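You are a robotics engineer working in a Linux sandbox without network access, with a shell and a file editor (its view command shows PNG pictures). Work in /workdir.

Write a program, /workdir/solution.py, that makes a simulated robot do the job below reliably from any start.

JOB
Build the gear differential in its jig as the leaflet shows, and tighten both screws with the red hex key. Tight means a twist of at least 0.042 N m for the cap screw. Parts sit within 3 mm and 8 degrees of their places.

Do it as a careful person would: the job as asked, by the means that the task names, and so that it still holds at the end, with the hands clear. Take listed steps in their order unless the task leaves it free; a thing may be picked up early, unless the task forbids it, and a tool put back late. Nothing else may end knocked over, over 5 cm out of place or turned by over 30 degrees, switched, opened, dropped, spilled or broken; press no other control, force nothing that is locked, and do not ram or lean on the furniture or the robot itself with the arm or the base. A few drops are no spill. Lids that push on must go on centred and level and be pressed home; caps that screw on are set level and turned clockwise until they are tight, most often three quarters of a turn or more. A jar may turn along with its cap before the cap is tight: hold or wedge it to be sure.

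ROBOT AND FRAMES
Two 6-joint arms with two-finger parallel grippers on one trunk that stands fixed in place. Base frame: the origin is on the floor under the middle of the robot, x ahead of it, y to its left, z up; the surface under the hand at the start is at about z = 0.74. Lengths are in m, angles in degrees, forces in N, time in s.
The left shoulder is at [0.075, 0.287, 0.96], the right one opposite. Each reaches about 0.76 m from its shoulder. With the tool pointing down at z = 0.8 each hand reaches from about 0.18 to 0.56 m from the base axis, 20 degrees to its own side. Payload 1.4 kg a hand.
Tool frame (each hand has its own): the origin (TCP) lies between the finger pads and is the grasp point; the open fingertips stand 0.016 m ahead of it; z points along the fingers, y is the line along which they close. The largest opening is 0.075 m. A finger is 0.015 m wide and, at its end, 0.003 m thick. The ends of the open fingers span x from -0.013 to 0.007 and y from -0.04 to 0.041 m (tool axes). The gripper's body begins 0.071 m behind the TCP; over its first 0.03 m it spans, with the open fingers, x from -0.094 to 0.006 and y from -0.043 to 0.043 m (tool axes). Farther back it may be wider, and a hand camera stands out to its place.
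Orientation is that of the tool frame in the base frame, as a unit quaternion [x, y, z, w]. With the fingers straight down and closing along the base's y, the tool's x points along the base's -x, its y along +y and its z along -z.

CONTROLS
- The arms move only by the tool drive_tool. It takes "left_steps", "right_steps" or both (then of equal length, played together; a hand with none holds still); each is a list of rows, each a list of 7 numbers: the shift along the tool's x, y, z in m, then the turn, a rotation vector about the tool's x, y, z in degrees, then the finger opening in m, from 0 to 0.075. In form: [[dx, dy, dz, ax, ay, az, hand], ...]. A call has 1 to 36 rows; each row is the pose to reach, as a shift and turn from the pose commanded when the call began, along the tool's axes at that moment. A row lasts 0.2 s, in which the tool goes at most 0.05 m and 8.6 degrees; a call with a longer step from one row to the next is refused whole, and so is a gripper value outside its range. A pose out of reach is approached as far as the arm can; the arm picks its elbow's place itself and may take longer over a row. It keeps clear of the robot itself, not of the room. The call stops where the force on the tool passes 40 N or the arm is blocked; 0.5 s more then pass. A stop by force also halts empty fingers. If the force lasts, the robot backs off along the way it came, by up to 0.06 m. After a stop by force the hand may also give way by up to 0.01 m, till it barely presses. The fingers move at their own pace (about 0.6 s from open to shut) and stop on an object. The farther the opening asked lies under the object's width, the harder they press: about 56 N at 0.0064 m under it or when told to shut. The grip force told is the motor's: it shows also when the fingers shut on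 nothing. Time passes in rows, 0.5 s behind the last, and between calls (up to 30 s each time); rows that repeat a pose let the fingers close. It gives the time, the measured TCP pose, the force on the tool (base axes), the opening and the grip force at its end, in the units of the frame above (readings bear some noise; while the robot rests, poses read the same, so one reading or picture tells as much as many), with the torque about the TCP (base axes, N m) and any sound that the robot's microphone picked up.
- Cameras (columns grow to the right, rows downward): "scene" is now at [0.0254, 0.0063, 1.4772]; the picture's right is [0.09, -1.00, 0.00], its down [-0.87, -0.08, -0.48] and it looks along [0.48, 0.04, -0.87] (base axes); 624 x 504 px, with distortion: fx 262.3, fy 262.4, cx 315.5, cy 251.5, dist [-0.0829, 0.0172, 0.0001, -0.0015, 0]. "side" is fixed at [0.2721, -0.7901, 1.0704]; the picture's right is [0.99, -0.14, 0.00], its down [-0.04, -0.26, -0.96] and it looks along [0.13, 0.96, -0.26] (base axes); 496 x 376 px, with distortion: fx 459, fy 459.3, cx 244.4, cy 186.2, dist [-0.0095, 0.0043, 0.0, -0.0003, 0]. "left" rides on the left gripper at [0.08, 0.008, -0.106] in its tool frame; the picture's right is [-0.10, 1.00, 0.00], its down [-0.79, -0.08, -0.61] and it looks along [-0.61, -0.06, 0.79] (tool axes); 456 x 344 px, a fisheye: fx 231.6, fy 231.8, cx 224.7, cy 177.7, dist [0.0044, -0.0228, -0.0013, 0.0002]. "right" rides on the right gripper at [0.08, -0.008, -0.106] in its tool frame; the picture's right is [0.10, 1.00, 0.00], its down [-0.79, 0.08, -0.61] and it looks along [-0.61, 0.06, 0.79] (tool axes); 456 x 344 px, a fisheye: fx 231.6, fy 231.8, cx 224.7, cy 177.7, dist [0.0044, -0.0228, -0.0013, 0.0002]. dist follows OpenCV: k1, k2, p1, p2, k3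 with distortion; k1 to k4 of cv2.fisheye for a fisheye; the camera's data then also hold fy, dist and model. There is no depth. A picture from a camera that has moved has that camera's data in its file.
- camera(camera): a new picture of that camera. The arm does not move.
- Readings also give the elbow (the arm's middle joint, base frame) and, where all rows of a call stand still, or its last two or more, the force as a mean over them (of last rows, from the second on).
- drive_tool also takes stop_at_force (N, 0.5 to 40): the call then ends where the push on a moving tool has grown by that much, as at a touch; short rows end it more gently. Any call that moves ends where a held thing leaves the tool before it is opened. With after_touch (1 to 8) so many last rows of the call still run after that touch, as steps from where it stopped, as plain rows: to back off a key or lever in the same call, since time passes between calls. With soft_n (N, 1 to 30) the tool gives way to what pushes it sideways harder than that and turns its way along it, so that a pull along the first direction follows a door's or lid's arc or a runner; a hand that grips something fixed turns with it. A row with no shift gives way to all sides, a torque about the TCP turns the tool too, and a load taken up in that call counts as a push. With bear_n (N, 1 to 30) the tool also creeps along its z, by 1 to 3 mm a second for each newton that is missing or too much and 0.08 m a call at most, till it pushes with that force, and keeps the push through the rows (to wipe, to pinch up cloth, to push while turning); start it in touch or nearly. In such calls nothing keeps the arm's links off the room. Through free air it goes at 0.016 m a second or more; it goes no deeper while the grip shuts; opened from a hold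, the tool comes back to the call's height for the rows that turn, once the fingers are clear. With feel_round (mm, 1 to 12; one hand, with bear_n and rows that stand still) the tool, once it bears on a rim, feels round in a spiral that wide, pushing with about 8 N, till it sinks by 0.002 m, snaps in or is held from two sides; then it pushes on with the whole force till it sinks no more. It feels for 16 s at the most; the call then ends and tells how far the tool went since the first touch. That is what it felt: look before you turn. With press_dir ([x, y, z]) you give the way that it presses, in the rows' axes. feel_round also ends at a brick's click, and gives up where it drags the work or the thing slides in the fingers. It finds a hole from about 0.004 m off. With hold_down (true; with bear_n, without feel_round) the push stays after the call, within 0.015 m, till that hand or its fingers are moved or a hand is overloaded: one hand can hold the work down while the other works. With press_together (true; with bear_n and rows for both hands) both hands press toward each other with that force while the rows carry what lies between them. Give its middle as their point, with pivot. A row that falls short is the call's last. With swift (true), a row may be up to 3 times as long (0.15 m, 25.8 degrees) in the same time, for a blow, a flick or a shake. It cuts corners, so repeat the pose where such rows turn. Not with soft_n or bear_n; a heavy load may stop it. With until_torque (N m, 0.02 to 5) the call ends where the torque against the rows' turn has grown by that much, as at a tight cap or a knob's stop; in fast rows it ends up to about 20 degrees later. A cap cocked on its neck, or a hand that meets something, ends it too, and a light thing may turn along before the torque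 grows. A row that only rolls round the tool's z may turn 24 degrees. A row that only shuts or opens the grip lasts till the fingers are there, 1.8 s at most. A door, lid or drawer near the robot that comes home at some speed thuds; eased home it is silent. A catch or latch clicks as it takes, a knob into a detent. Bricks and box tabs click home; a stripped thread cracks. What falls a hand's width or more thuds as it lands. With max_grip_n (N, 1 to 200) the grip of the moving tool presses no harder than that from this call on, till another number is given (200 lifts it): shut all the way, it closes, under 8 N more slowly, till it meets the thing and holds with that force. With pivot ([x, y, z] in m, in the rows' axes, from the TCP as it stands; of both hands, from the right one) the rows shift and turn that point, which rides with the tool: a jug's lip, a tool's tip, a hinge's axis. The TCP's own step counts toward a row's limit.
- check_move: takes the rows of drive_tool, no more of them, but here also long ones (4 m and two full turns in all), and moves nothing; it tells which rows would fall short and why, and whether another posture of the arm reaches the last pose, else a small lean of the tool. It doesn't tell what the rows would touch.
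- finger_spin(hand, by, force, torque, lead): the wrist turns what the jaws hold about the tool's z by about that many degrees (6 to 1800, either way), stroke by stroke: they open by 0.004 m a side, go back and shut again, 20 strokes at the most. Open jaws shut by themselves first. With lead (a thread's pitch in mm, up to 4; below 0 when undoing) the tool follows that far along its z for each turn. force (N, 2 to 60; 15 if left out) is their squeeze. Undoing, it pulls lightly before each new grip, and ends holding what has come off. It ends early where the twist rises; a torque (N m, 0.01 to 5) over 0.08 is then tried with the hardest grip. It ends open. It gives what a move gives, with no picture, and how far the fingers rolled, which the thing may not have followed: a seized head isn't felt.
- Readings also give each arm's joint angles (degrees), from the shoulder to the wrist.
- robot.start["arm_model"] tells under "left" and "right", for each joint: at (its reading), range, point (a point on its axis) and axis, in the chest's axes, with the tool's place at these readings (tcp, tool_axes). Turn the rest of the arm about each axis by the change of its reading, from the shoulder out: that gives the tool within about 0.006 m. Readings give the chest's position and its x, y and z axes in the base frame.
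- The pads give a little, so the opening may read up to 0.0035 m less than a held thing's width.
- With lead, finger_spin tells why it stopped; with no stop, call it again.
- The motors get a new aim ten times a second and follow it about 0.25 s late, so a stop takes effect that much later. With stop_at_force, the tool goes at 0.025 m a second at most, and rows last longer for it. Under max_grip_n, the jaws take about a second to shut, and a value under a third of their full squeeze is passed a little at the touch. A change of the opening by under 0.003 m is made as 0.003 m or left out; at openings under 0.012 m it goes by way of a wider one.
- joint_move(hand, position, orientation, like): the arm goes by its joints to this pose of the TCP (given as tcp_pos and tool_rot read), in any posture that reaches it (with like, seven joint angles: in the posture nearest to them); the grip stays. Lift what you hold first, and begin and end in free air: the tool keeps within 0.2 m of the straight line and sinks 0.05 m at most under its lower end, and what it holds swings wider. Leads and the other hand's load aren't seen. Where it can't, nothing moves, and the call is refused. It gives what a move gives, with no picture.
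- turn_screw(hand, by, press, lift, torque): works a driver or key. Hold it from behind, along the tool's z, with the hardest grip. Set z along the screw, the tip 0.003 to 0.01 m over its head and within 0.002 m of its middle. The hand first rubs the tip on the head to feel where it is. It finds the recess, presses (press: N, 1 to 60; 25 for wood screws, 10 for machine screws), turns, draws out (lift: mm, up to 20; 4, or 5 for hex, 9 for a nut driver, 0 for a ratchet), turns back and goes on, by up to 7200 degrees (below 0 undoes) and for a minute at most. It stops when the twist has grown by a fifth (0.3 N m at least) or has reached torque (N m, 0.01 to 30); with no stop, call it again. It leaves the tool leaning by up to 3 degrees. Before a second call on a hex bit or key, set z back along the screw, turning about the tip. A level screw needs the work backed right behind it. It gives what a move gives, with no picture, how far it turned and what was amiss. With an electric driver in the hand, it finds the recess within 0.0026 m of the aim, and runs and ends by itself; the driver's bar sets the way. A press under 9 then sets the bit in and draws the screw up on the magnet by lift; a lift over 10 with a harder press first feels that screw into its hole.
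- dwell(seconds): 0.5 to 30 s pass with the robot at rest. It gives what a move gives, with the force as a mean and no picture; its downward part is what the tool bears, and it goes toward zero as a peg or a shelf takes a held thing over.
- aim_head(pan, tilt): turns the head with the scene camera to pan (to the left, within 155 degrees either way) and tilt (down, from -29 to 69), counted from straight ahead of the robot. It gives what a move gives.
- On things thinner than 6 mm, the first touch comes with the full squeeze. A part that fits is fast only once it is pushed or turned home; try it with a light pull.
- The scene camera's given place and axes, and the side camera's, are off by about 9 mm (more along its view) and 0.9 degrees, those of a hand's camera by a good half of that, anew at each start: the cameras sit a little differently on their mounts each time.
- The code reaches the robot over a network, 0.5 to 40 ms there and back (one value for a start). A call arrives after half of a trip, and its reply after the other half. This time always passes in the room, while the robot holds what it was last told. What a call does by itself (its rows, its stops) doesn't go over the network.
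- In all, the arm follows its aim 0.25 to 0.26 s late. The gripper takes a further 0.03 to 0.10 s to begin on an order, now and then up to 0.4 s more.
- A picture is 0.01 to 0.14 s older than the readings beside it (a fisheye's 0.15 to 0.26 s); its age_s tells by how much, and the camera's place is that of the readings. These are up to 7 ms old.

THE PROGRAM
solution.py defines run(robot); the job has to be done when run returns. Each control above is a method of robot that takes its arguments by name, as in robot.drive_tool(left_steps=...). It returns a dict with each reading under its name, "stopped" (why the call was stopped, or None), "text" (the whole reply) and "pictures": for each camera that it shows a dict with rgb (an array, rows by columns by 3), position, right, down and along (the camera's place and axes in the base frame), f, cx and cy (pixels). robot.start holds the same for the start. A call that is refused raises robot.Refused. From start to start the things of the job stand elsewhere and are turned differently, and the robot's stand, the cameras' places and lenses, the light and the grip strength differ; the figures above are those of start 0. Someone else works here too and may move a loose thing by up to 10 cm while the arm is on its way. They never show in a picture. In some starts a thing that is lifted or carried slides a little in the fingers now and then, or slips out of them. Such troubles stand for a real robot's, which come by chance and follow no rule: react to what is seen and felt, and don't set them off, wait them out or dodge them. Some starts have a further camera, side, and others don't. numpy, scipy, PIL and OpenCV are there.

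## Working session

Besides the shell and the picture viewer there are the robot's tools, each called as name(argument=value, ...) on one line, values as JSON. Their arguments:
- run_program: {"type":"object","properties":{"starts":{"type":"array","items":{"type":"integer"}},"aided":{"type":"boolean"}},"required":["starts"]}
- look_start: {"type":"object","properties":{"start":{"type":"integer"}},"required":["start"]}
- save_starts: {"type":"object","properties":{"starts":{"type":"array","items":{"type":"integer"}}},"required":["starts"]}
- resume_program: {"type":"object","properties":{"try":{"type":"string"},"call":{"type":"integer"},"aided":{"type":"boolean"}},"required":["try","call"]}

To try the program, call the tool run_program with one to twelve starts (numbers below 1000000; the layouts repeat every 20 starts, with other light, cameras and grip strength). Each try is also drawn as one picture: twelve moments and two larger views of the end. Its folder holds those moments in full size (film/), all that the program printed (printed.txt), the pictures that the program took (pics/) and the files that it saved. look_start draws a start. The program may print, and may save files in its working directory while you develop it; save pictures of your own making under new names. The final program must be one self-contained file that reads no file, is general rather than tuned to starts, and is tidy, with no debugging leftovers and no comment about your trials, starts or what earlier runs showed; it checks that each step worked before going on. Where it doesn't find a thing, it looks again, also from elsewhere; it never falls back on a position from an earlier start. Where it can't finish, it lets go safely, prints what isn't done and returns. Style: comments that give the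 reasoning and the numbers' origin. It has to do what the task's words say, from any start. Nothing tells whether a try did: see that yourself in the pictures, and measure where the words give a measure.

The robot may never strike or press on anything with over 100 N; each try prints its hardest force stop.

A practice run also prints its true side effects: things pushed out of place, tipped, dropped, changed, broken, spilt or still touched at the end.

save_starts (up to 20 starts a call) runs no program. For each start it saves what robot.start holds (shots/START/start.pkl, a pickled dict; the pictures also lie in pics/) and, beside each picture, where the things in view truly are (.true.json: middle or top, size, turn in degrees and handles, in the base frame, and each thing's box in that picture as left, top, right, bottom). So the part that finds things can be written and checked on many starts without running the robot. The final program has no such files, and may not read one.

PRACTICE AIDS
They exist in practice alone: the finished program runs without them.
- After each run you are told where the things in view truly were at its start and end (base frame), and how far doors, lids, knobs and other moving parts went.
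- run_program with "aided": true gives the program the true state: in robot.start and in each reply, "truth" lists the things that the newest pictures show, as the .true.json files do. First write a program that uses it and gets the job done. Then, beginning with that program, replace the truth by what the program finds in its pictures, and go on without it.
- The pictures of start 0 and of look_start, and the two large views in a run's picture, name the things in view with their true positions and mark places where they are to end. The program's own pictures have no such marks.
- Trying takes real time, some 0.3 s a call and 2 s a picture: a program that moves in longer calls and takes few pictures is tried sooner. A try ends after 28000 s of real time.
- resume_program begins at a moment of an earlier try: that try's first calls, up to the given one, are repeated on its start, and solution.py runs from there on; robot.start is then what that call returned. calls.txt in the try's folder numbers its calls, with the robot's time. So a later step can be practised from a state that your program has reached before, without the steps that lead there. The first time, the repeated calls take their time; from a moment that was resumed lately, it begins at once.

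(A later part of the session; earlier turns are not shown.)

```bash
cd /workdir; cat src/j_handle.py src/m_job.py
```

```text
# ---------------------------------------------------------------------------- taking parts

class Hold:
    """A way to hold a part: the point between the pads (mm along its axis), the width there, and how far the
    fingertips reach past that point; the squeeze, and the closing directions that work (degrees).

    Let go on the table within `sway` degrees of upright the part rights itself; it lies at a tilt of `lying`.
    """

    def __init__(self, height, width, past, sway=0, lying=90, force=200, turns=range(0, 360, 15), flip=False):
        self.point, self.width, self.past = height * MM * Z, width * MM, past * MM
        self.sway, self.lying, self.force, self.turns = sway, lying, force, turns
        self.upright = rx(math.pi) if flip else np.eye(3)
        self.eased = max(self.width + 0.006, 0.014)  # the opening that lets go; under 12 mm the jaws swing wider

    def grip(self, turn, lean, depth=1.0, side=0.0):
        """The tool in the part's frame; `depth` scales the reach past the point, `side` (mm) moves it off the middle."""
        R = self.upright @ pointing([0, 0, 0], turn, lean)[:3, :3]
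        return frame(self.point, R) @ frame([side * MM, 0, depth * self.past - 0.016])

    def tilt(self, R):
        """By how many degrees a part turned by R is off upright."""
        return math.acos(np.clip(R[2, :3] @ self.upright[:, 2], -1, 1)) / RAD

    def has(self, opening):
        """Whether the jaws' reading fits this part; the pads give by up to 2 mm."""
        return -0.003 < opening - self.width < 0.0015


HOLDS = {"case": Hold(31, 54, 8, 8), "lower sun": Hold(32, 28, 4.5, 0, 72),
         "cross": Hold(4.7, 27.8, 2.2, 25, turns=range(0, 360, 90)), "upper sun": Hold(9, 8, 8, 15, 108, flip=True),
         "gasket": Hold(0.75, 54.2, 2.5, 25, force=6), "ring": Hold(16.5, 19.4, 5, 20),
         "first screw": Hold(16, 6.6, 3, 0, 84), "second screw": Hold(16, 6.6, 3, 0, 84),
         "key": Hold(86, 13.2, 20, turns=(0, 180)), "bearing": Hold(4.5, 31.8, 3.5, 25), "cup": Hold(12, 16, 6, 15)}
FALLEN_KEY = Hold(86, 54.5, 5, turns=(90, 270))  # lying flat, only the ends of its handle are free

# Where the full hold has no room, shallower ones and ones by a fingertip's corner may do: depth, side and cost.
VARIANTS = ((1, 0, 0), (0.6, 0, 0.8), (0.6, -3, 1.1), (0.6, 3, 1.1), (0.3, 0, 1.7), (0.3, -3.5, 2), (0.3, 3.5, 2))
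LEANS = [*range(-130, -50, 10), *range(-50, 51, 5), *range(60, 131, 10)]

# `grip` is the tool in the part's frame, `opening` the jaws' on the way there, `place` where the part is to go.
Plan = collections.namedtuple("Plan", "cost hand hold grip opening place")


def backed(T, by):
    """The tool's pose T drawn back half upward and half along itself, square to the closing line."""
    way = Z - T[:3, 2]
    return lifted(T, by * unit(way - (way @ T[:3, 1]) * T[:3, 1]))


def likelier(view, old, new, scene):
    """Whether a picture's colours side with a thing's new pose wherever the old one would look different."""
    px = view.project(np.concatenate([apply(t.T, t.shape.skin) for t in (old, new)]))
    px = np.stack(np.meshgrid(*np.linspace(px.min(0), px.max(0), 70).T), -1).reshape(-1, 2)
    px, rest = px[view.usable(px)], [t for t in scene if t.name != old.name]
    a, b = (trace([t] + rest, view.T[:3, 3], view.rays(px))[1] for t in (old, new))
    differ = norm(a - b, axis=1) > 60
    if differ.sum() < 40:
        return False
    seen = view.sample(px[differ])
    likelier.last = differ.sum(), (norm(seen - b[differ], axis=1) < norm(seen - a[differ], axis=1)).mean()  #dev
    return (norm(seen - b[differ], axis=1) < norm(seen - a[differ], axis=1)).mean() > 0.55


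def slid(view, thing, tool, scene):
    """The pose and its covariance if a picture shows that a thing has slid between the pads, else None."""
    axes, before = np.kron(np.eye(2), tool[:3, :3]), agreement([Edges(view, thing, scene)])
    for size in (1, 2.5) if before < 0.3 else (1,):
        trial = thing.at(thing.T)
        slip = axes @ spread([1.5 * size, 0.3, 2 * size], [1, 5 * size, 1]) @ axes.T + spread([0, 0, 2 * size], 0)
        after, cov = fit_thing(trial, [view], scene, slip)
        likelier.last = None  #dev
        sure = after > max(0.35, before + 0.15) and likelier(view, thing, trial, scene)
        if after > before + 0.1 or before < 0.3: print("   watch %.2f %.2f" % (before, after), (gap(trial.T, thing.T) * SC).round(1), likelier.last, "SLIP" * bool(sure))  #dev
        if sure:
            return trial.T, cov
    return None


class Handler(Stock):
    """Plans grips, picks parts up with them, and puts them down."""

    def __init__(self, robot):
        super().__init__(robot)
        self.homes, self.tried = {}, []

    def strain(self, hand, T, *more):
        """How awkward a working pose is for the arm, from 0; infinite if it or one of `more` is out of reach."""
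        q = hand.joints_for(T, 5 * RAD)
        others = [hand.joints_for(pose, 4 * RAD) for pose in more] if q is not None else [None]
        if any(other is None for other in others):
            return math.inf
        spare = np.minimum(q - hand.chain.lo, hand.chain.hi - q)
        spare[0], spare[2] = spare[0] + 10 * RAD, min(joints[2] for joints in [q] + others) - hand.chain.crank - 18 * RAD
        return np.maximum(0, 1 - spare / (25 * RAD)) ** 2 @ [1, 1, 1.3, 1, 1, 1] + 0.1 * abs(q[5]) + 0.3 * abs(q[4])

    def crowding(self, hand, T, fingers, name):
        """How close a working pose comes to other things than the named one, from 0 to 2.3; infinite if it touches."""
        q = hand.joints_for(T, 2 * RAD)
        room = -1 if q is None else self.room(hand, q, fingers, None, (name, "left", "right"), far=0.009)
        return 1.5 * (math.exp(-room / 0.0025) + math.exp(-room / 0.0007)) if room > 0.0003 else math.inf

    def plan(self, thing, uses):
        """The cheapest Plan for taking a thing, or None.

        `uses(hand, grip)` lists what the job can do with a grip, each as its cost and the thing's pose at its place.
        Reach is quickly checked and room slowly, so room is checked in the order of the other costs.
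        """
        hold = FALLEN_KEY if thing.name == "key" and thing.T[2, 2] < 0.7 else HOLDS[thing.name]
        options, best, least = [], None, 2.0
        for hand, lean, turn in itertools.product(self.hands, LEANS, hold.turns):
            grip = hold.grip(turn, lean)
            T = thing.T @ grip
            if T[2, 2] < -0.4 and abs(T[2, 1]) < 0.62:
                cost = self.strain(hand, T, backed(T, 0.05), lifted(T, 0.04)) + abs(lean) / 25 + 2 * (1 + T[2, 2])
                # A way that was tried before has failed, so one at least 25 degrees from it is preferred.
                cost += sum(1.5 for who, R in self.tried if who is hand and (R * T[:3, :3]).sum() > 2.8)
                options += [(cost + more + variant[2], hand, (turn, lean, *variant[:2]), place)
                            for more, place in (uses(hand, grip) if cost < math.inf else ()) for variant in VARIANTS]
        openings = {min(0.075, max(0.014, hold.width + gap)): cost for gap, cost in ((0.016, 0), (0.009, 0.3))}
        swept = {opening: finger_shape(hold.width, opening) for opening in [*openings, hold.eased]}
        loose, takes, leaves = finger_shape(hold.width + 0.003), {}, {}

        def taking(hand, T):
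            fingers, palm, _ = hand.body(T, loose)
            if apart(fingers, thing, 0.002) > 0.0001 and apart(palm, thing, 0.005) > 0.004:
                for opening, cost in openings.items():
                    cost += self.crowding(hand, T, swept[opening], thing.name)
                    if cost < math.inf and self.crowding(hand, backed(T, 0.016), swept[opening], thing.name) < math.inf:
                        yield cost, opening

        for cost, hand, way, place in sorted(options, key=lambda option: option[0]):
            if best and cost + 0.6 * least > best.cost:
                break
            grip = hold.grip(*way)
            if (hand, way) not in takes:
                takes[hand, way] = min(taking(hand, thing.T @ grip), default=(math.inf, None))
            tight, opening = takes[hand, way]
            if opening:
                key = hand, *(place @ grip).round(4).ravel()
                if key not in leaves:
                    leaves[key] = self.crowding(hand, place @ grip, swept[hold.eased], thing.name)
                tight += leaves[key]
                least = min(least, tight)
                if cost + tight < (best.cost if best else math.inf):
                    best = Plan(cost + tight, hand, hold, grip, opening, place)
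        return best

    def placing(self, places, rise):
        """The `uses` for `plan` when a thing is to come down from `rise` above to any of some poses."""
        rated = {}

        def uses(hand, grip):
            for place in places:
                T = place @ grip
                key = hand, *T.round(4).ravel()
                if key not in rated:
                    rated[key] = self.strain(hand, T, lifted(T, rise))
                if rated[key] < math.inf:
                    yield rated[key], place
        return uses

    def free_spots(self, name):
        """Three bare places on the table, as far from other things as may be, that both hands reach well."""
        xy = np.stack(np.meshgrid(np.arange(0.25, 0.52, 0.02), np.arange(-0.16, 0.17, 0.02)), -1).reshape(-1, 2)
        xy = xy[within(self.table, xy, 0.05)]
        pts = np.c_[xy, np.full(len(xy), TABLE + 0.005)]
        clear = np.min([norm(xy[:, None] - apply(t.T, t.shape.skin[::3])[:, :2], axis=2).min(1)
                        for t in [*self.things.values(), *self.walls] if t.name != name], 0)
        clear[np.min([self.things[mark].distance(pts) for mark in MARKS], 0) < 0] = 0
        cost = 6 * np.exp(-clear / 0.035) + [sum(min(1.5, self.strain(
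            hand, pointing(p + 0.04 * Z, bearing(hand.chain.base, p)))) for hand in self.hands) for p in pts]
        spots = []
        for _ in range(3):
            spots.append(pts[cost.argmin()])
            cost += 9 * (norm(pts - spots[-1], axis=1) < 0.09)
        return spots

    def resting(self, thing, most=4):
        """The `uses` for `plan` when a thing is to be put on a free spot: upright if that can be done, else lying."""
        hold, spots, rated = HOLDS[thing.name], self.free_spots(thing.name), {}

        def rest(spot, roll, pitch, grip):
            T = pointing(spot, roll, pitch) @ inv(grip)
            return lifted(T, np.r_[(spot - thing.at(T).centre())[:2], TABLE - lowest(thing.at(T))])

        def ways(hand, grip):
            for pitch in range(-60, 61, 5):
                tilt = hold.tilt(pointing(Z, 0, pitch) @ inv(grip))
                cost = tilt / 25 + 3 * (hold.sway == 0) if tilt < hold.sway + 2.6 else 5 if abs(tilt - hold.lying) < 8 else None
                for i, roll in itertools.product(range(len(spots)), range(0, 360, 20)) if cost is not None else ():
                    T = rest(spots[i], roll, pitch, grip) @ grip
                    yield cost + 0.7 * i + 2 * (1 + T[2, 2]) + self.strain(hand, T, lifted(T, 0.04), backed(T, 0.04)), i, roll, pitch

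        def uses(hand, grip):
            key = hand, *(grip[2, :3]).round(3)
            if key not in rated:
                # The best way of each quarter turn, as the room may rule some out.
                found = sorted(way for way in ways(hand, grip) if way[0] < math.inf)
                rated[key] = sorted({(way[1], way[2] // 40): way for way in found[::-1]}.values())[:most]
            return [(cost, rest(spots[i], roll, pitch, grip)) for cost, i, roll, pitch in rated[key]]
        return uses

    def confirm(self, hand, thing):
        score = self.look(hand, thing).scores[thing.name]
        if score is not None and score < 0.13:
            raise Trouble(f"the {thing.name} is no longer where it was")

    def take(self, thing, plan):
        """Picks a thing up and lifts it clear of whatever it stood in."""
        _, hand, hold, grip, opening, _ = plan
        dev_plan(thing, plan)  #dev
        allow, near = np.r_[0.7 * MM, 0.7 * MM, 1.0 * MM, [1.5 * RAD] * 3], min(hold.past, 0.01) + 0.014
        self.park(self.other(hand))
        hand.jaws, hand.hold = opening, hold
        self.tried.append((hand, (thing.T @ grip)[:3, :3]))
        self.travel(hand, backed(thing.T @ grip, 0.045))
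        self.confirm(hand, thing)
        hand.slide(backed(thing.T @ grip, near))
        self.confirm(hand, thing)
        hand.settle(backed(thing.T @ grip, near), thing.centre(), allow * [2, 2, 4, 1, 1, 1], 3)
        hand.slide(backed(thing.T @ grip, 0.002), 0.008)
        for _ in range(2):
            self.look(hand, thing)
            hand.settle(thing.T @ grip, apply(thing.T, hold.point), allow)
        hand.grip(0, hold.force)
        print("gripped", hand.opening, (gap(hand.tool(), thing.T @ grip) * SC).round(1))  #dev
        self.homes[thing.name], self.sightings[thing.name] = thing.T.copy(), []
        for board in MARKS[1:]:
            self.world.loosen(self.things[board], spread([0.2, 0.2, 0], [0, 0, 0.1]))
        if not hold.has(hand.opening):
            hand.grip(opening)
            self.world.loosen(thing, spread(1.5, 3))
            raise Trouble(f"the grip on the {thing.name} failed")

        # The pads centre the part and square it; a round one keeps its turn about its own axis.
        held = inv(hand.tool()) @ thing.T
        point, axis, turn = apply(held, hold.point), held[:3, 2], np.cross(held[:3, :3] @ grip[:3, 1], Y)
        turn -= (turn @ axis) * axis * (len(hold.turns) > 4)
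        thing.T = hand.tool() @ frame(point * [1, 0, 1], rot(turn)) @ frame(-point) @ held
        axes = np.kron(np.eye(2), hand.tool()[:3, :3])
        self.world.put(thing, axes @ spread([0.4, 0.5, 0.4], [1.5, 1, 1.5]) @ axes.T, hand)
        self.look(hand, thing)
        hand.withdraw(lifted(hand.tool(), 0.048 if thing.name == "key" else 0.035))
        self.watch(hand, True)
        print("in hand", hand.opening, (gap(inv(hand.tool()) @ thing.T @ grip, np.eye(4)) * SC).round(1))  #dev

    def watch(self, hand, measure=False):
        """Looks, and checks in that picture that the held part has not slid in the fingers.

        The hand's camera always sees the part from the same side, so its errors would add up from picture to
        picture; the part is measured anew only where it has plainly moved, or if that is asked for.
        """
        thing = self.world.held(hand)
        if not hand.hold.has(hand.opening):
            raise Trouble(f"the {thing.name} has slipped out")
        view = self.look(hand)
        moved = slid(view, thing, hand.tool(), self.world.scene(hand))
        if moved:
            thing.T, hand.unsure = moved[0], True
            self.world.put(thing, moved[1] + spread(0.2, 0.5), hand)
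        elif measure:
            self.world.measure(hand, view, thing, PRESENT)
        view.cache = {}

    def observe(self, hand, point):
        """Has the other hand look at the held part near `point`; the holding hand's camera can't tell its distance."""
        thing, other = self.world.held(hand), self.other(hand)
        self.watch(hand)
        ray, cov = unit(thing.centre() - (hand.tool() @ hand.eye())[:3, 3]), spread(0.4, [1, 1, 0.5])
        cov[:3, :3] += np.outer(ray, ray) * (2 * MM) ** 2
        self.world.loosen(thing, cov)
        before = self.world.grips[thing.name][1]  #dev
        # Hands get closest side by side, so the part is viewed near the picture's edge.
        for course, slope in ((0, 20), (25, 35), (-25, 35)):
            views = self.behold(other, point, course, slope, 0.26, thing, across=-math.copysign(0.9, other.chain.base[1]))
            if views and (views[0].scores[thing.name] or 0) > 0.35:
                break
        self.watch(hand, True)
        print("   observed", (gap(thing.T, hand.tool() @ before) * SC).round(1), "at point", ((apply(thing.T @ inv(hand.tool() @ before), point) - point) * 1e3).round(1))  #dev
        self.park(other)
        hand.unsure = False

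    def let_go(self, hand, T, cov, rise=0.04):
        """Opens the fingers, takes the part to be at T from now on, and draws the hand up."""
        thing = self.world.held(hand)
        for _ in range(3):
            hand.grip(hand.hold.eased)
            if hand.opening > hand.hold.eased - 0.0012:
                break
            # Fingertips that can't open are inside a bore and would lift what is round them, so they rise a little first.
            print("   blocked", hand.opening)  #dev
            hand.grip(max(0, hand.hold.width - 0.004))
            hand.withdraw(lifted(hand.tool(), 0.003))
        thing.T, hand.unsure = T.copy(), False
        self.world.put(thing, cov)
        self.last_seen[thing.name] = thing.centre()
        hand.withdraw(backed(hand.tool(), rise))

    def set_down(self, hand, T):
        """Stands the held thing down at T, on the table or a board."""
        thing = self.world.held(hand)

        def goal(up):
            return lifted(T @ inv(self.world.grips[thing.name][1]), up)

        self.travel(hand, goal(0.035))
        self.watch(hand)
        hand.slide(goal(0.005), 0.01)
        self.watch(hand)
        hand.settle(goal(0.003), T[:3, 3], np.r_[3 * MM, 3 * MM, 1.5 * MM, [1.5 * RAD] * 3], 4)
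        hand.touch_down(thing.centre(), lowest(thing) - lowest(thing.at(T)) + 0.001, 1)
        print("   set down", (gap(thing.T, T) * SC).round(1))  #dev
        self.let_go(hand, thing.T, spread(2, 5))

    def put_aside(self, hand, prospect=lambda thing: 0):
        """Puts the held thing on a free spot, or failing that where it was taken from.

        `prospect` tells the cost of going on from a place where the thing would be lying.
        """
        thing, grip = self.world.held(hand), inv(self.load(hand)[1])
        fingers, best = finger_shape(hand.hold.width, hand.hold.eased), (40, self.homes[thing.name])
        for cost, T in self.resting(thing, 27)(hand, grip):
            cost += self.crowding(hand, T @ grip, fingers, thing.name)
            if cost + 3 < best[0] and HOLDS[thing.name].tilt(T) > 45:
                cost += max(3, prospect(thing.at(T)))
            elif HOLDS[thing.name].tilt(T) > 45:
                continue
            print("   rest", round(cost, 1), (T[:3, 3] * 1e3).round(), T[:3, 2].round(1))  #dev
            best = min(best, (cost, T), key=lambda rest: rest[0])
        self.set_down(hand, best[1])


# ---------------------------------------------------------------------------- the whole job

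class Builder(Tightener):
    """Takes the leaflet's steps in their order, and each again after a mishap."""

    def steps(self):
        names = list(FITS)
        return ([(name, self.put_in, name) for name in names[:8]] + [(name + " tight", self.tighten, name) for name in SCREWS]
                + [("key back", self.return_key)] + [(name, self.put_in, name) for name in names[8:]])

    def recover(self):
        """After a mishap: forgets what is lost, gets the hands clear, and puts down what is held but the key."""
        for hand in self.hands:
            thing = self.world.held(hand)
            if thing and not hand.hold.has(hand.opening):
                self.last_seen[thing.name] = thing.centre()
                self.world.forget(thing.name)
                hand.grip(hand.hold.eased)
            if not hand.exact:
                hand.resync()
            if hand.tool()[2, 3] < 0.93:
                hand.withdraw(lifted(hand.tool(), 0.04) if self.world.held(hand) else backed(hand.tool(), 0.04))
        self.unsettle()
        for hand in self.hands:
            if self.world.held(hand) and hand is not self.key_hand():
                self.put_aside(hand)

    def attempt(self, step, *arguments):
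        self.tried = []
        for count in range(ATTEMPTS):
            try:
                if count:
                    self.recover()
                return step(*arguments)
            except Trouble as trouble:
                if isinstance(trouble, Spoilt) or count == ATTEMPTS - 1:
                    raise
                self.stand += 0.008 * isinstance(trouble, TooNear)
                print(f"{trouble}; trying again")

    def build(self):
        if self.table is None:
            self.attempt(self.take_stock)
            dev_mark(self, "stock")  #dev
        for title, *step in self.steps():
            if title not in self.done:
                self.attempt(*step)
                self.done.append(title)
                dev_mark(self, title)  #dev

    def tidy(self):
        """Leaves nothing in the hands and takes them clear, as far as each of these steps can be done."""
        def stow_key(way):
            if self.key_hand():
                self.recover()
                way()

        steps = [self.recover, lambda: stow_key(self.return_key), lambda: stow_key(lambda: self.put_aside(self.key_hand()))]
        for step in steps + [lambda: self.park(self.left), lambda: self.park(self.right)]:
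            try:
                step()
            except Trouble as trouble:
                print(trouble)


ATTEMPTS = 6


def run(robot):
    builder = Builder(robot)
    try:
        builder.build()
    except Trouble as trouble:
        print(f"Stopped, as {trouble}. Not done:", ", ".join(step[0] for step in builder.steps() if step[0] not in builder.done))
    builder.tidy()
```

```bash
cd /workdir; cat src/k_fit.py src/c_models.py src/dev.py
```

```text
# ---------------------------------------------------------------------------- putting parts in

class Fit:
    """How a part sits on its base and gets there, in mm.

    `at` is its frame in the base's, `folds` the number of turns about its axis that are as good. It begins to
    engage at each of the `heights` over its seat, and is let go at `drop`, where the fingers would meet the case.
    `twist` (degrees) is how far it is wiggled if it does not go in, `push` (N) how hard it is pressed home.
    """

    def __init__(self, base, at, folds, heights, drop=0, twist=0, push=0):
        self.base, self.at, self.folds, self.twist, self.push = base, at, folds, twist * RAD, push
        self.heights, self.drop = np.array(heights) * MM, drop * MM


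ROUND = 24  # folds that stand for any turn
FITS = {"case": Fit("jig", spot(0, 0, 28.5, 90), 2, [14.3], twist=5),
        "lower sun": Fit("case", spot(0, 0, -10.3), ROUND, [29.8], 25.3),
        "cross": Fit("case", spot(0, 0, 31.5, 45), 4, [8.8], 5.8, 5),
        "upper sun": Fit("case", spot(0, 0, 73.3) @ frame(R=rx(math.pi)), ROUND, [3], 1.5),
        "gasket": Fit("case", spot(0, 0, 38.3), 4, [5.7], 3),
        "ring": Fit("case", spot(0, 0, 39.8), 4, [33.5, 4.2], twist=4),
        "first screw": Fit("ring", spot(PITCH / MM, 0, -2.3), ROUND, [9.5]),
        "second screw": Fit("ring", spot(PITCH / MM, 0, -2.3, 180), ROUND, [9.5]),
        "bearing": Fit("ring", spot(0, 0, 9.9), ROUND, [11.1], push=20),
        "cup": Fit("ring", spot(0, 0, 21.2), ROUND, [12.3], twist=35, push=15)}
GAP = 2.5 * MM  # a part is lined up this far over where it engages; heights are known to about a millimetre
# Where a part is offered, against the aim, while it does not go in: holes take it from about 0.5 mm off.
OFFERS = [np.zeros(3)] * 2 + [rz((a + 40 * r) * RAD) @ X * r * MM for r in (0.7, 1.4) for a in (0, 180, 60, 240, 120, 300)]


class Fitter(Handler):
    """Puts the parts in, and checks each."""

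    def __init__(self, robot):
        super().__init__(robot)
        self.fits, self.done = dict(FITS), []

    def seat(self, name, fold=0):
        """A part's place on its base as that is known now. The base stands level."""
        fit, base = self.fits[name], self.things[self.fits[name].base]
        T = frame(base.centre(), rz(heading(base.T))) @ frame(-base.shape.mid)
        return T @ fit.at @ frame(R=rz(2 * math.pi * fold / fit.folds))

    def headroom(self, name):
        """The height over its seat at which a part passes 15 mm over all that is built there."""
        seat = self.seat(name)
        top = max([TABLE] + [apply(t.T, t.shape.skin)[:, 2].max() for t in self.things.values()
                             if t.name in self.done and norm((t.centre() - seat[:3, 3])[:2]) < 0.06])
        return 0.015 + max(self.fits[name].heights[0] + GAP, top - lowest(self.things[name].at(seat)))

    def unsettle(self):
        """Allows for the case's play in the jig, a millimetre and two or three degrees, after it was touched."""
        for name in self.firm[len(MARKS):]:
            self.world.loosen(self.things[name], spread([0.5, 0.5, 0.05], [0.05, 0.05, 0.8]))

    def line_up(self, hand, goal, foot, allow, height=GAP, rounds=2):
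        """Brings the tool to `height` over the pose goal(), on the arc along which touch_down will take it there.

        `foot` is the point of the held thing that has to be exact.
        """
        thing = self.world.held(hand)
        for _ in range(rounds):
            self.watch(hand)
            if hand.unsure:
                self.observe(hand, apply(thing.T, foot))
            point = apply(goal() @ self.load(hand)[1], foot)
            way = hand.downward(point)
            hand.settle(lifted(goal(), way * height / way[2]), point + way * height / way[2], allow)

    def enter(self, hand, name, fold, height, floor):
        """Gets the held part started where it engages, at `height` over its seat, and takes it down to `floor`."""
        thing, fit = self.things[name], self.fits[name]
        foot = Z * (thing.shape.lo if thing.T[2, 2] > 0 else thing.shape.hi)
        allow = np.r_[0.3 * MM, 0.3 * MM, MM, RAD, RAD, (0.7 if 1 < fit.folds < ROUND else 3) * RAD]

        def goal(up):
            return lifted(self.seat(name, fold) @ inv(self.load(hand)[1]), offer + up * Z)

        def over():
            return thing.T[2, 3] - self.seat(name)[2, 3]

        for count, offer in enumerate(OFFERS):
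            hand.slide(goal(height + GAP + 0.002), 0.008, count == 0)
            hand.unsure |= count in (1, 8)
            self.line_up(hand, lambda: goal(height), foot, allow)
            print("   hover", count, (gap(thing.T, self.seat(name, fold)) * SC).round(1), end="")  #dev
            hand.touch_down(apply(thing.T, foot), over() - height + 0.0015, 1.5)
            print(" touch", (gap(thing.T, self.seat(name, fold)) * SC).round(1), end="")  #dev
            hand.slide(goal(floor - 0.001), 0.003, False)
            print(" down", (gap(thing.T, self.seat(name, fold)) * SC).round(1), hand.force)  #dev
            for start, end in ((0, 1), (1, 0), (0, -1), (-1, 0)) if fit.twist else ():
                if over() > floor + 0.0018:
                    hand.press_round(goal(floor), apply(thing.T, foot), start * fit.twist, end * fit.twist, 3)
                    print("   twist", (gap(thing.T, self.seat(name, fold)) * SC).round(1), hand.force)  #dev
            self.unsettle()
            if over() < floor + 0.0018:
                return
        hand.withdraw(lifted(hand.tool(), 0.01))
        raise Trouble(f"the {name} does not go in")

    def insert(self, hand, name, fold):
        thing, fit = self.things[name], self.fits[name]
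        self.travel(hand, lifted(self.seat(name, fold) @ inv(self.load(hand)[1]), self.headroom(name)))
        self.watch(hand, True)
        for height in fit.heights:
            self.enter(hand, name, fold, height, max(fit.drop, height - 0.006))
        # Folds are alike, so the part's axes are now counted like its base's; a round part keeps its own.
        seat = self.seat(name)
        seat = turned(seat, seat[:3, 3], (heading(thing.T) - heading(seat)) * (fit.folds == ROUND))
        if fit.heights[-1] - 0.006 > fit.drop:
            hand.slide(lifted(hand.tool(), (seat - thing.T)[:3, 3] + (fit.drop - 0.001) * Z), 0.004, False)
        print("   home", (gap(thing.T, seat) * SC).round(1), hand.force)  #dev
        if name in SCREWS:
            # A screw's tip tends to stay on the edge of the gasket's hole, 2.3 mm short of the thread.
            hand.stir(thing.T[:3, 3], 3, 3)
            print("   stirred", (gap(thing.T, seat) * SC).round(1), hand.force)  #dev
            hand.touch_down(thing.centre(), 0, 0)
        if fit.push:
            hand.touch_down(thing.centre(), 0, fit.push)
            print("   pushed", (gap(thing.T, seat) * SC).round(1), hand.force)  #dev
            hand.touch_down(thing.centre(), 0, 0)
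        self.unsettle()
        self.let_go(hand, seat, spread([0.6, 0.6, 0.3], [0.3, 0.3, 1.5]), max(0.03, self.headroom(name) - fit.drop))

    def inspect(self, hand, name):
        """Looks from two sides at a part that has been put in, and raises Trouble if it is seen to be amiss."""
        thing = self.things[name]
        views = self.look_round(thing.centre(), (-40, 40), 20 if name == "lower sun" else 40, 0.18, thing, hand=hand)
        if name not in ("case", "key") and sum(view.scores.get("case", 1) < 0.12 for view in views) > 1:
            raise Spoilt("the case has left the jig")
        # Only a screw's head shows, which tells nothing of its tilt; but a screw that leans has its head off.
        loose = spread(1.5, 0.01) if name in SCREWS else spread([1.5, 1.5, 2], [5, 5, 3])
        scene, best = [t for t in self.things.values() if t is not thing], (0, None, None)
        for up in np.r_[0, 0.004:self.fits[name].heights[0] + GAP:0.005]:
            trial = thing.at(lifted(thing.T, up))
            score, cov = fit_thing(trial, views, scene, loose)
            print("   inspect %.0f: %.2f" % (up * 1e3, score), (gap(trial.T, thing.T) * SC).round(1), "off", ((trial.centre() - apply(self.seat(name), thing.shape.mid)) * 1e3).round(1))  #dev
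            best = max(best, (score + 0.05 * (up == 0), trial, cov), key=lambda fit: fit[0])
            if best[0] > 0.5:
                break
        score, trial, cov = best
        dev_thing(self, name, "placed")  #dev
        if score < 0.3:
            # It can't be made out here; unless it turns up on the table, the fingers' word has to do.
            try:
                self.hunt(name)
            except Trouble:
                self.world.put(thing, spread(0.6, 1))
                return
            raise Trouble(f"the {name} has fallen off")
        off = trial.centre() - apply(self.seat(name), thing.shape.mid)
        if abs(off[2]) > 0.0024 or norm(off[:2]) > (0.0022 if name in SCREWS else 0.0035) or HOLDS[name].tilt(trial.T) > 8:
            self.world.put(trial, cov + spread(0.5, 1))
            raise Trouble(f"the {name} does not sit right")

    def fetch(self, name):
        """Takes a part so that it can be put in. Returns the hand and the fold of the seat.

        A part that lies awkwardly is first stood up on a free spot, unless it would hardly stay standing;
        if it can't even be stood up from where it lies, it is laid down elsewhere.
        """
        fit, hold = self.fits[name], HOLDS[name]

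        def plans(thing):
            direct = self.plan(thing, self.placing(seats, self.headroom(name) - fit.drop))
            awkward = not direct or hold.sway and hold.tilt(thing.T) > 15 and abs(direct.grip[2, 2]) < math.cos(27 * RAD)
            detour = self.plan(thing, self.resting(thing)) if awkward and name != "key" else None
            return direct, None if direct and detour and hold.tilt(detour.place) > 45 else detour

        def prospect(thing):
            direct, detour = plans(thing)
            return detour.cost + 2 if detour else direct.cost if direct else 20

        for rounds_left in (3, 2, 1, 0):
            thing = self.study(name)
            seats = [lifted(self.seat(name, fold), fit.drop) for fold in range(fit.folds)]
            direct, detour = plans(thing)
            if detour and rounds_left:
                self.take(thing, detour)
                self.tried.pop()
                self.put_aside(detour.hand, prospect)
            elif direct:
                self.take(thing, direct)
                return direct.hand, [seat is direct.place for seat in seats].index(True)
            else:
                break
        raise Trouble(f"no grip on the {name}")

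    def put_in(self, name):
        hand, fold = self.fetch(name)
        self.insert(hand, name, fold)
        self.inspect(hand, name)
        if name in ("case", "ring"):
            self.firm.append(name)


def plate():
    return [box("black", 0, 7.8, 179, 179), box("white", 7.8, 7.85, 179, 179)]


def tube(x, y, top, outer, inner=0):
    at = spot(x, y)
    return [Cone("grey", 7.8, top, outer, at=at)] + [Cone("black", 9, top, inner, at=at, cut=True)] * (inner > 0)


def bolt_circle(paint, z0, z1, r, angles, cut=True):
    return [Cone(paint, z0, z1, r, at=spot(PITCH / MM, 0, 0, a), cut=cut) for a in angles]


def planet(turn):
    at = frame(R=rz(turn * RAD) @ ry(90 * RAD))
    return [Cone("steel", 5, 24.5, 2, at=at), Cone("gold", 7.8, 13.9, 3.2, 7.2, at=at)]


# The kit's dimensions in mm, measured in close pictures. Each part's z is its axis, upward as it is built in;
# the jig and the boards have the base's axes when they stand square to the robot.
PITCH = 22.4 * MM  # radius of the circle of screw holes and dowels
KEY_TUBE = (55, -48)
SHAPES = {
    "jig": Shape([box("blue", 0, 15.2, 83, 118.8), box("grey", 15.2, 42.8, 42.9, 50.6),
                  box("shade", 15.2, 42.8, 20.2, 28.3, cut=True)], 2.5),
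    "gear board": Shape(plate() + [box("grey", 7.8, 22.9, 31.3, 39.4, at=spot(-42.1, -42.1)),
                                   box("shade", 7.9, 22.9, 20.4, 28.6, at=spot(-42.1, -42.1), cut=True)]
                        + tube(-55.2, 55, 38.6, 8.4, 4.5) + tube(42, -38, 19.4, 5.5) + tube(0, 25, 13, 3.6), 3),
    "flange board": Shape(plate() + tube(*KEY_TUBE, 43.4, 7.9, 2.2) + tube(-8.1, -22, 22.6, 4.75, 2.4)
                          + tube(-8.1, -66, 22.6, 4.75, 2.4)
                          + [Cone("dark", 7.8, 16.5, 21.4, at=spot(-45, 45)), Cone("grey", 16.5, 19.3, 15.6, at=spot(-45, 45)),
                             Cone("dark", 7.8, 16, 13.4, at=spot(-58, -25)), Cone("shade", 16, 19.1, 8.6, at=spot(-58, -25))], 3),
    "case": Shape([box("orange", 0, 14.5, 27.6, 19.6), Cone("orange", 14.5, 38.3, 27),
                   Cone("rust", 19.5, 38.3, 17.5, cut=True), Cone("hole", 0, 19.5, 4.4, cut=True)]
                  + [box("rust", 29.5, 38.3, 50.8, 5.2, at=spot(0, 0, 0, a), cut=True) for a in (45, 135)]
                  + bolt_circle("hole", 28, 38.3, 2.4, (0, 180)) + bolt_circle("steel", 38.3, 44, 1.75, (90, 270), False), 1.5),
    "sun": Shape([Cone("steel", 0, 1, 3, 4), Cone("steel", 1, 29.8, 4), Cone("grey", 29.8, 34.1, 14),
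                  Cone("grey", 34.1, 38, 14, 7.2)], 1.2),
    "cross": Shape([box("dark", -3.6, 3.6, 10, 10)] + sum((planet(a) for a in (0, 90, 180, 270)), []), 1.2),
    "gasket": Shape([Cone("green", 0, 1.5, 27.1), Cone("green", 0, 1.5, 17.3, cut=True)]
                    + bolt_circle("hole", 0, 1.5, 2.1, (0, 90, 180, 270)), 1.5),
    "ring": Shape([Cone("dark", 0, 7.2, 28.8), Cone("dark", 7.2, 9.9, 17, 12), Cone("grey", 9.9, 21, 9.7),
                   Cone("black", 0, 21, 4.4, cut=True)] + bolt_circle("black", 0, 7.2, 2.1, (0, 90, 180, 270)), 1.5),
    "bearing": Shape([Cone("steel", 0, 8, 15.9), Cone("cyan", 7.9, 8.02, 14.9), Cone("steel", 7.9, 8.04, 11.7),
                      Cone("shade", 0, 8.04, 10.5, cut=True)], 1.2),
    "cup": Shape([Cone("brass", 0, 22, 8), Cone("hole", 0, 22, 4.3, cut=True), box("hole", 13, 22, 17, 4.8, cut=True)], 1),
    "screw": Shape([Cone("black", 0, 14, 1.7), Cone("dark", 14, 18, 3.1)], 0.8, 70),
    "key": Shape([Cone("steel", 0, 65, 1.75), Cone("red", 65, 78.4, 5.8), box("red", 78.4, 94, 54.5, 13.2)], 1.5),
}
# The key is the one part that stands high, so its room is kept clear until it has been found.
KEY_ROOM = Shape([Cone("red", 8, 104, 30, at=spot(*KEY_TUBE))], 6)
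# A finger's cross-sections from its tip back: tool z, back edge (x), inner and outer face (y from the gap).
FINGER = ((16, -6, 0, 2.7), (-10.3, -29.2, 0.8, 7.6), (-48.3, -62.8, 3.6, 23), (-54, -76, 3.8, 26.6))
FINGER_FRONT = 5.9


def finger_shape(opening, wider=None):
    """Both fingers at an opening, or all that they sweep from there to a wider one."""
    a, b = opening / MM / 2, (wider or opening) / MM / 2
    cuts = [[[(x, s * y, z) for x, y in ((FINGER_FRONT, a + inner), (FINGER_FRONT, b + outer), (back, b + outer), (back, a + inner))]
             for z, back, inner, outer in FINGER] for s in (1, -1)]
    return Shape([Block("finger", c[i] + c[i + 1]) for c in cuts for i in range(3)], 1.5)


# The rest of the hand, a little oversize: slide rails, wrist motors, and the camera on its stalk.
PALM = Shape([box("finger", -101, -54, 102, 128, at=spot(-44, 0)), Cone("finger", -205, -101, 40, at=spot(-44, 0)),
              box("finger", -140, -112, 110, 30, at=spot(30, 0))], 6)
LENS = Shape([box("finger", -34, 3, 50, 50)], 6)
SHAPES["open"] = finger_shape(0.075)
import pickle as _pk, time as _tm, os as _os, io as _io
np.set_printoptions(precision=3,suppress=True,linewidth=170)
SC=np.array([1e3,1e3,1e3,57.3,57.3,57.3])
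_out=None
def print(*a,**k):
    global _out
    import builtins,sys
    if __name__=='lib' or __name__=='__main__' and 'robot_link' not in sys.argv[0]: return builtins.print(*a,**k)
    if _out is None: _out=open('out.txt','w')
    builtins.print(*a,file=_out,flush=True)
class Rec:
    """dev only: logs calls"""
    def __init__(s,robot):
        s.r=robot;s.start=robot.start;s.Refused=robot.Refused;s.f=open('log.pkl','wb');s.n=0;s.tag=None;s.truth={};s.t=0
        s.put('start',{},robot.start)
    def put(s,name,k,r):
        r=dict(r);s.t=r.get('t',s.t)
        if r.get('truth'):
            s.last_truth=r['truth']
            for n in {t['name'] for t in r['truth']}:
                new=[t for t in r['truth'] if t['name']==n]
                old=[o for o in s.truth.get(n,[]) if all(norm(np.array(o['centre'])-t['centre'])>.006 for t in new)]
                s.truth[n]=(new+old)[:2 if n in('sun gear','cap screw') else 1]
        if r.get('pictures'): r['pictures']={c:{**p,'rgb':cv2.imencode('.png',p['rgb'])[1]} for c,p in r['pictures'].items() if c=='scene' or name=='start'}
        _pk.dump((name,k,r,s.tag),s.f);s.f.flush()
    def __getattr__(s,name):
        def f(**k):
            try: r=getattr(s.r,name)(**k)
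            except s.Refused as e:
                print('REFUSED',name,e);raise
            s.n+=1;s.put(name,k,r)
            if name in('finger_spin','turn_screw') or r.get('stopped') or 'bear_n' in k or 'sound' in r.get('text','') or 'out of reach' in r.get('text',''):
                print('  [%d %s] %s | %s'%(s.n,name,(r.get('stopped') or '')[:110],' ; '.join(l for l in r['text'].split('\n') if not l.startswith(('left_','right_','chest','head pan','stopped','t:','truth')))[:200]))
            return r
        return f
def load_log(d):
    L=[];f=open(d+'/log.pkl','rb')
    while True:
        try: e=_pk.load(f)
        except EOFError: break
        for p in (e[2].get('pictures') or {}).values(): p['rgb']=cv2.imdecode(p['rgb'],1)
        L.append(e)
    return L
def rpose(r,h): return frame(r[h+'_tcp_pos'],Rotation.from_quat(r[h+'_tool_rot']).as_matrix())
def down(p,yaw=0,pitch=0,side=0): return frame(p,rz(yaw*RAD)@rx(side*RAD)@ry((180-pitch)*RAD))
class _P(_pk.Pickler):
    def persistent_id(s,o):
        if isinstance(o,type) and globals().get(o.__name__) is o and o.__module__ not in('builtins',) and not o.__module__.startswith(('scipy','numpy')): return 'c:'+o.__name__
        if isinstance(o,Rec): return 'robot'
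        if isinstance(o,Shape):
            for k,v in SHAPES.items():
                if v is o: return 's:'+k
    def reducer_override(s,o):
        if type(o).__name__ in globals() and globals()[type(o).__name__] is type(o) and hasattr(o,'__dict__') and not type(o).__module__.startswith(('scipy','numpy')):
            d=dict(o.__dict__)
            if 'cache' in d: d['cache']={}
            return (_blank_proxy,(type(o),),d)
        return NotImplemented
import copyreg as _cr
_blank_proxy=object.__new__
def dev_dump(o,f): _P(open(f,'wb')).dump(o)
def dev_load(f,robot=None):
    class U(_pk.Unpickler):
        def persistent_load(s,p): return robot if p=='robot' else SHAPES[p[2:]] if p[0]=='s' else globals()[p[2:]]
    return U(open(f,'rb')).load()
_t0=_tm.time()
def dev_mark(cell,name):
    cell.ncalls=cell.robot.n;cell.seen_truth=cell.robot.truth
    dev_dump(cell,'cp_%s.pkl'%name.replace(' ','_'))
    import resource
    print('=== CHECKPOINT',name,'call',cell.robot.n,'t',cell.robot.t,'real %.0f cpu %.0f MB %d'%(_tm.time()-_t0,_tm.process_time(),resource.getrusage(0).ru_maxrss/1024))
def dev_resume(robot,run,name):
    c=dev_load('/workdir/runs/%s/cp_%s.pkl'%(run,name.replace(' ','_')),robot);robot.n=c.ncalls;robot.truth=c.seen_truth
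    return c
def dev_look(cell,hand,view,wanted):
    n=cell.robot.n;o=[]
    for k,v in view.scores.items():
        if v is None: continue
        f=view.last[k];o.append('%s %.2f'%(k,v)+(' %s v%.1f m%.0f'%((f[0]*SC).round(1),f[1],f[2]) if any(t.name==k for t in wanted) or f[2]>25 else ''))
    print(' look',n,hand.name,'|'.join(o),'' if view.steady else 'UNSTEADY')
    _os.makedirs('v',exist_ok=True);held=cell.world.held(hand)
    dev_dump((view,[t.at(t.T.copy()) for t in cell.things.values()],[t.name for t in wanted]+([held.name] if held else []),hand.tool()),'v/%04d.pkl'%n)
TRUE_NAME={'key':'red hex key','case':'differential case','gasket':'gasket','bearing':'hub bearing','ring':'ring gear','cross':'planet cross','sun':'sun gear','cup':'drive cup','screw':'cap screw'}
def dev_off(cell):
    j=cell.robot.truth.get('differential jig');J=cell.things['jig'].T
    if not j: return np.eye(4)
    return frame([*j[0]['centre'][:2],TABLE],rz((j[0]['yaw']+90)*RAD))@inv(J)
def dev_thing(cell,name,tag):
    t=cell.things[name];T=dev_off(cell)@t.T;c=apply(T,t.shape.mid);ts=cell.robot.truth.get(TRUE_NAME[KIND[name]],[])
    o='  THING %s %s %s tilt %.0f yaw %.0f'%(name,tag,(c*1e3).round(1),math.acos(np.clip(T[2,2],-1,1))/RAD,math.atan2(T[1,0],T[0,0])/RAD)
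    if ts:
        u=min(ts,key=lambda u:norm(u['centre']-c));d=(u['centre']-c)*1e3
        o+=' | truth %s tilt %d yaw %d'%(d.round(1),u['tilt'],u['yaw'])+' BAD'*int(norm(d)>3.5 or abs(u['tilt']-math.acos(np.clip(T[2,2],-1,1))/RAD)>6)
    print(o)
def dev_plan(thing,found):
    cost,hand,hold,grip,opening,place=found
    print("plan",thing.name,hand.name,round(cost,2),(hand.joints_for(thing.T@grip,0)/RAD).round(0),(hand.joints_for(place@grip,0)/RAD).round(0),round(opening,3),"lean %.0f"%(math.acos(min(1,abs(grip[2,2])))/RAD),(apply(inv(grip),hold.point)*1e3).round(1),'to',(place[:3,3]*1e3).round(),'tilt %.0f'%hold.tilt(place))
def dev_screw(cell,name):
    p=cell.head(name);o=[t for t in getattr(cell.robot,'last_truth',[]) if t['name']=='red hex key' or t['name']=='cap screw' and norm(np.array(t['centre'][:2])-apply(dev_off(cell),p)[:2])<.01]
    if o: print('    truth',[(t['name'][:3],t['centre'][2],t['yaw'],t['tilt']) for t in o])
```

```bash
cd /workdir; ls runs | tail -12; cat ks.py; cat t33.py
```

```text
033_start67
033_start72
034_start64
035_start64
036_start81
036_start82
036_start84
036_start86
036_start87
036_start92
036_start95
036_start99
import sys,re
f=sys.argv[1];lo=int(sys.argv[2]) if len(sys.argv)>2 else 0;hi=int(sys.argv[3]) if len(sys.argv)>3 else 999
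cur=None;n=0
def num(s): return [float(x) for x in s.split()]
def out():
    global cur,n
    if cur:
        n+=1
        if lo<=n<hi:
            r=cur['rows']
            print(n,cur['h'],'|',' '.join('%.1f,%.1f,%.1f%s'%(*a[0],'*'*a[2]) for a in r[:1]+r[1:][::2]),cur.get('b',''),'lag',max([a[1] for a in r] or [0]),cur.get('t',''))
    cur=None
for l in open(f):
    if l.startswith(('sweep','SKIP','Stopped')) or 'trying again' in l or 'observed' in l or 'SLIP' in l or l.startswith('plan key') or 'REFUSED' in l or 'glide off' in l:
        out()
        if lo<=n<hi and (n or l.startswith(('sweep','plan key'))): print(l.strip()[:150])
    m=re.match(r' stroke (\d+) miss (\d+) head \[(.*?)\] hover \[(.*?)\]',l)
    if m: out();cur={'h':'m%s h%s'%(m[2],','.join('%.1f'%x for x in num(m[3]))),'rows':[]};continue
    if cur:
        m=re.match(r'\s+(-?\d+) \[(.*?)\] (lag (\S+) ex (\S+)|top \S+) (in)?',l)
        if m: cur['rows'].append((num(m[2]),float(m[4] or 0),bool(m[6])))
        m=re.match(r'\s+beside \[(.*?)\]',l)
        if m: cur['b']='B'+','.join('%.1f'%x for x in num(m[1]))
        if l.startswith('    truth'): cur['t']=' '.join('%s %d/%d/%d'%(a[0][0],round(a[1]*1000)-800,a[2],a[3]) for a in eval(l[10:]))
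out()
from t23 import *
def sweep(c,hand,grip,name,bend):
    top,fine=c.head(name),[]
    for angle in np.arange(0,360,5)*RAD:
        low,high=(hand.joints_for(frame(top+up*Z,rz(angle))@grip,4*RAD) for up in (-0.008,0.008))
        fine.append(low is not None and high is not None and abs(low[4])<70*RAD and high[2]-hand.chain.crank>bend*RAD)
    count,first=max((len(list(itertools.takewhile(bool,(fine*2)[i:i+72]))),i) for i in range(72))
    return max(0,(count-1)*5)
for s in range(20):
    c=cell(s)
    if 'key' not in c.things or 'jig' not in c.things: print(s,'-');continue
    for name in list(FITS)[:8]: c.world.put(Thing(name,SHAPES[KIND[name]],c.seat(name)),spread(1,1))
    key=c.things['key'];o=''
    for h in c.hands:
        o+=' | '+h.name[0]
        for lean in (-15,0,10,20,30,45,60,75):
            ok=any(c.strain(h,key.T@HOLDS['key'].grip(t,lean),lifted(key.T@HOLDS['key'].grip(t,lean),.045))<9 for t in (0,180))
            g=HOLDS['key'].grip(0,lean)
            w=min(sweep(c,h,g,n,32) for n in SCREWS)
            if w>=60 and (ok or lean in(0,20,45)): o+=' %d:%d%s'%(lean,w,'' if ok else 'x')
    print(s,(c.things['jig'].T[:2,3]*1e3).round().astype(int),(key.T[:2,3]*1e3).round().astype(int),o,flush=True)
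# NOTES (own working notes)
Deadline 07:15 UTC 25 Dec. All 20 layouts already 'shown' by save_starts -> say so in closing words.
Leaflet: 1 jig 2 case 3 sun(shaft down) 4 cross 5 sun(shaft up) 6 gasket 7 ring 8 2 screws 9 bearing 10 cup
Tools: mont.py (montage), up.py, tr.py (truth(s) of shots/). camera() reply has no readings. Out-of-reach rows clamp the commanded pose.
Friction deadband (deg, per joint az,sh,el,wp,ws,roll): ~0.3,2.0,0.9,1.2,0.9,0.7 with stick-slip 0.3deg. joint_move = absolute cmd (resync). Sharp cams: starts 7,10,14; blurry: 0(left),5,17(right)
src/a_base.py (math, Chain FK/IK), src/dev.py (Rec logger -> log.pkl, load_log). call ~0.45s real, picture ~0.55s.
Pictures right after a move are STALE (arm still moving): need ~0.4-0.5 s extra hold/dwell. Link-vs-motor backlash only ~+-0.1deg. Pulses (1 row, amp 1.4-2x band, from centred cmd) give 0.1-0.5deg steps (slope ~0.45); azimuth needs static edge drive. Dither leaves 0.1-0.5deg.
```

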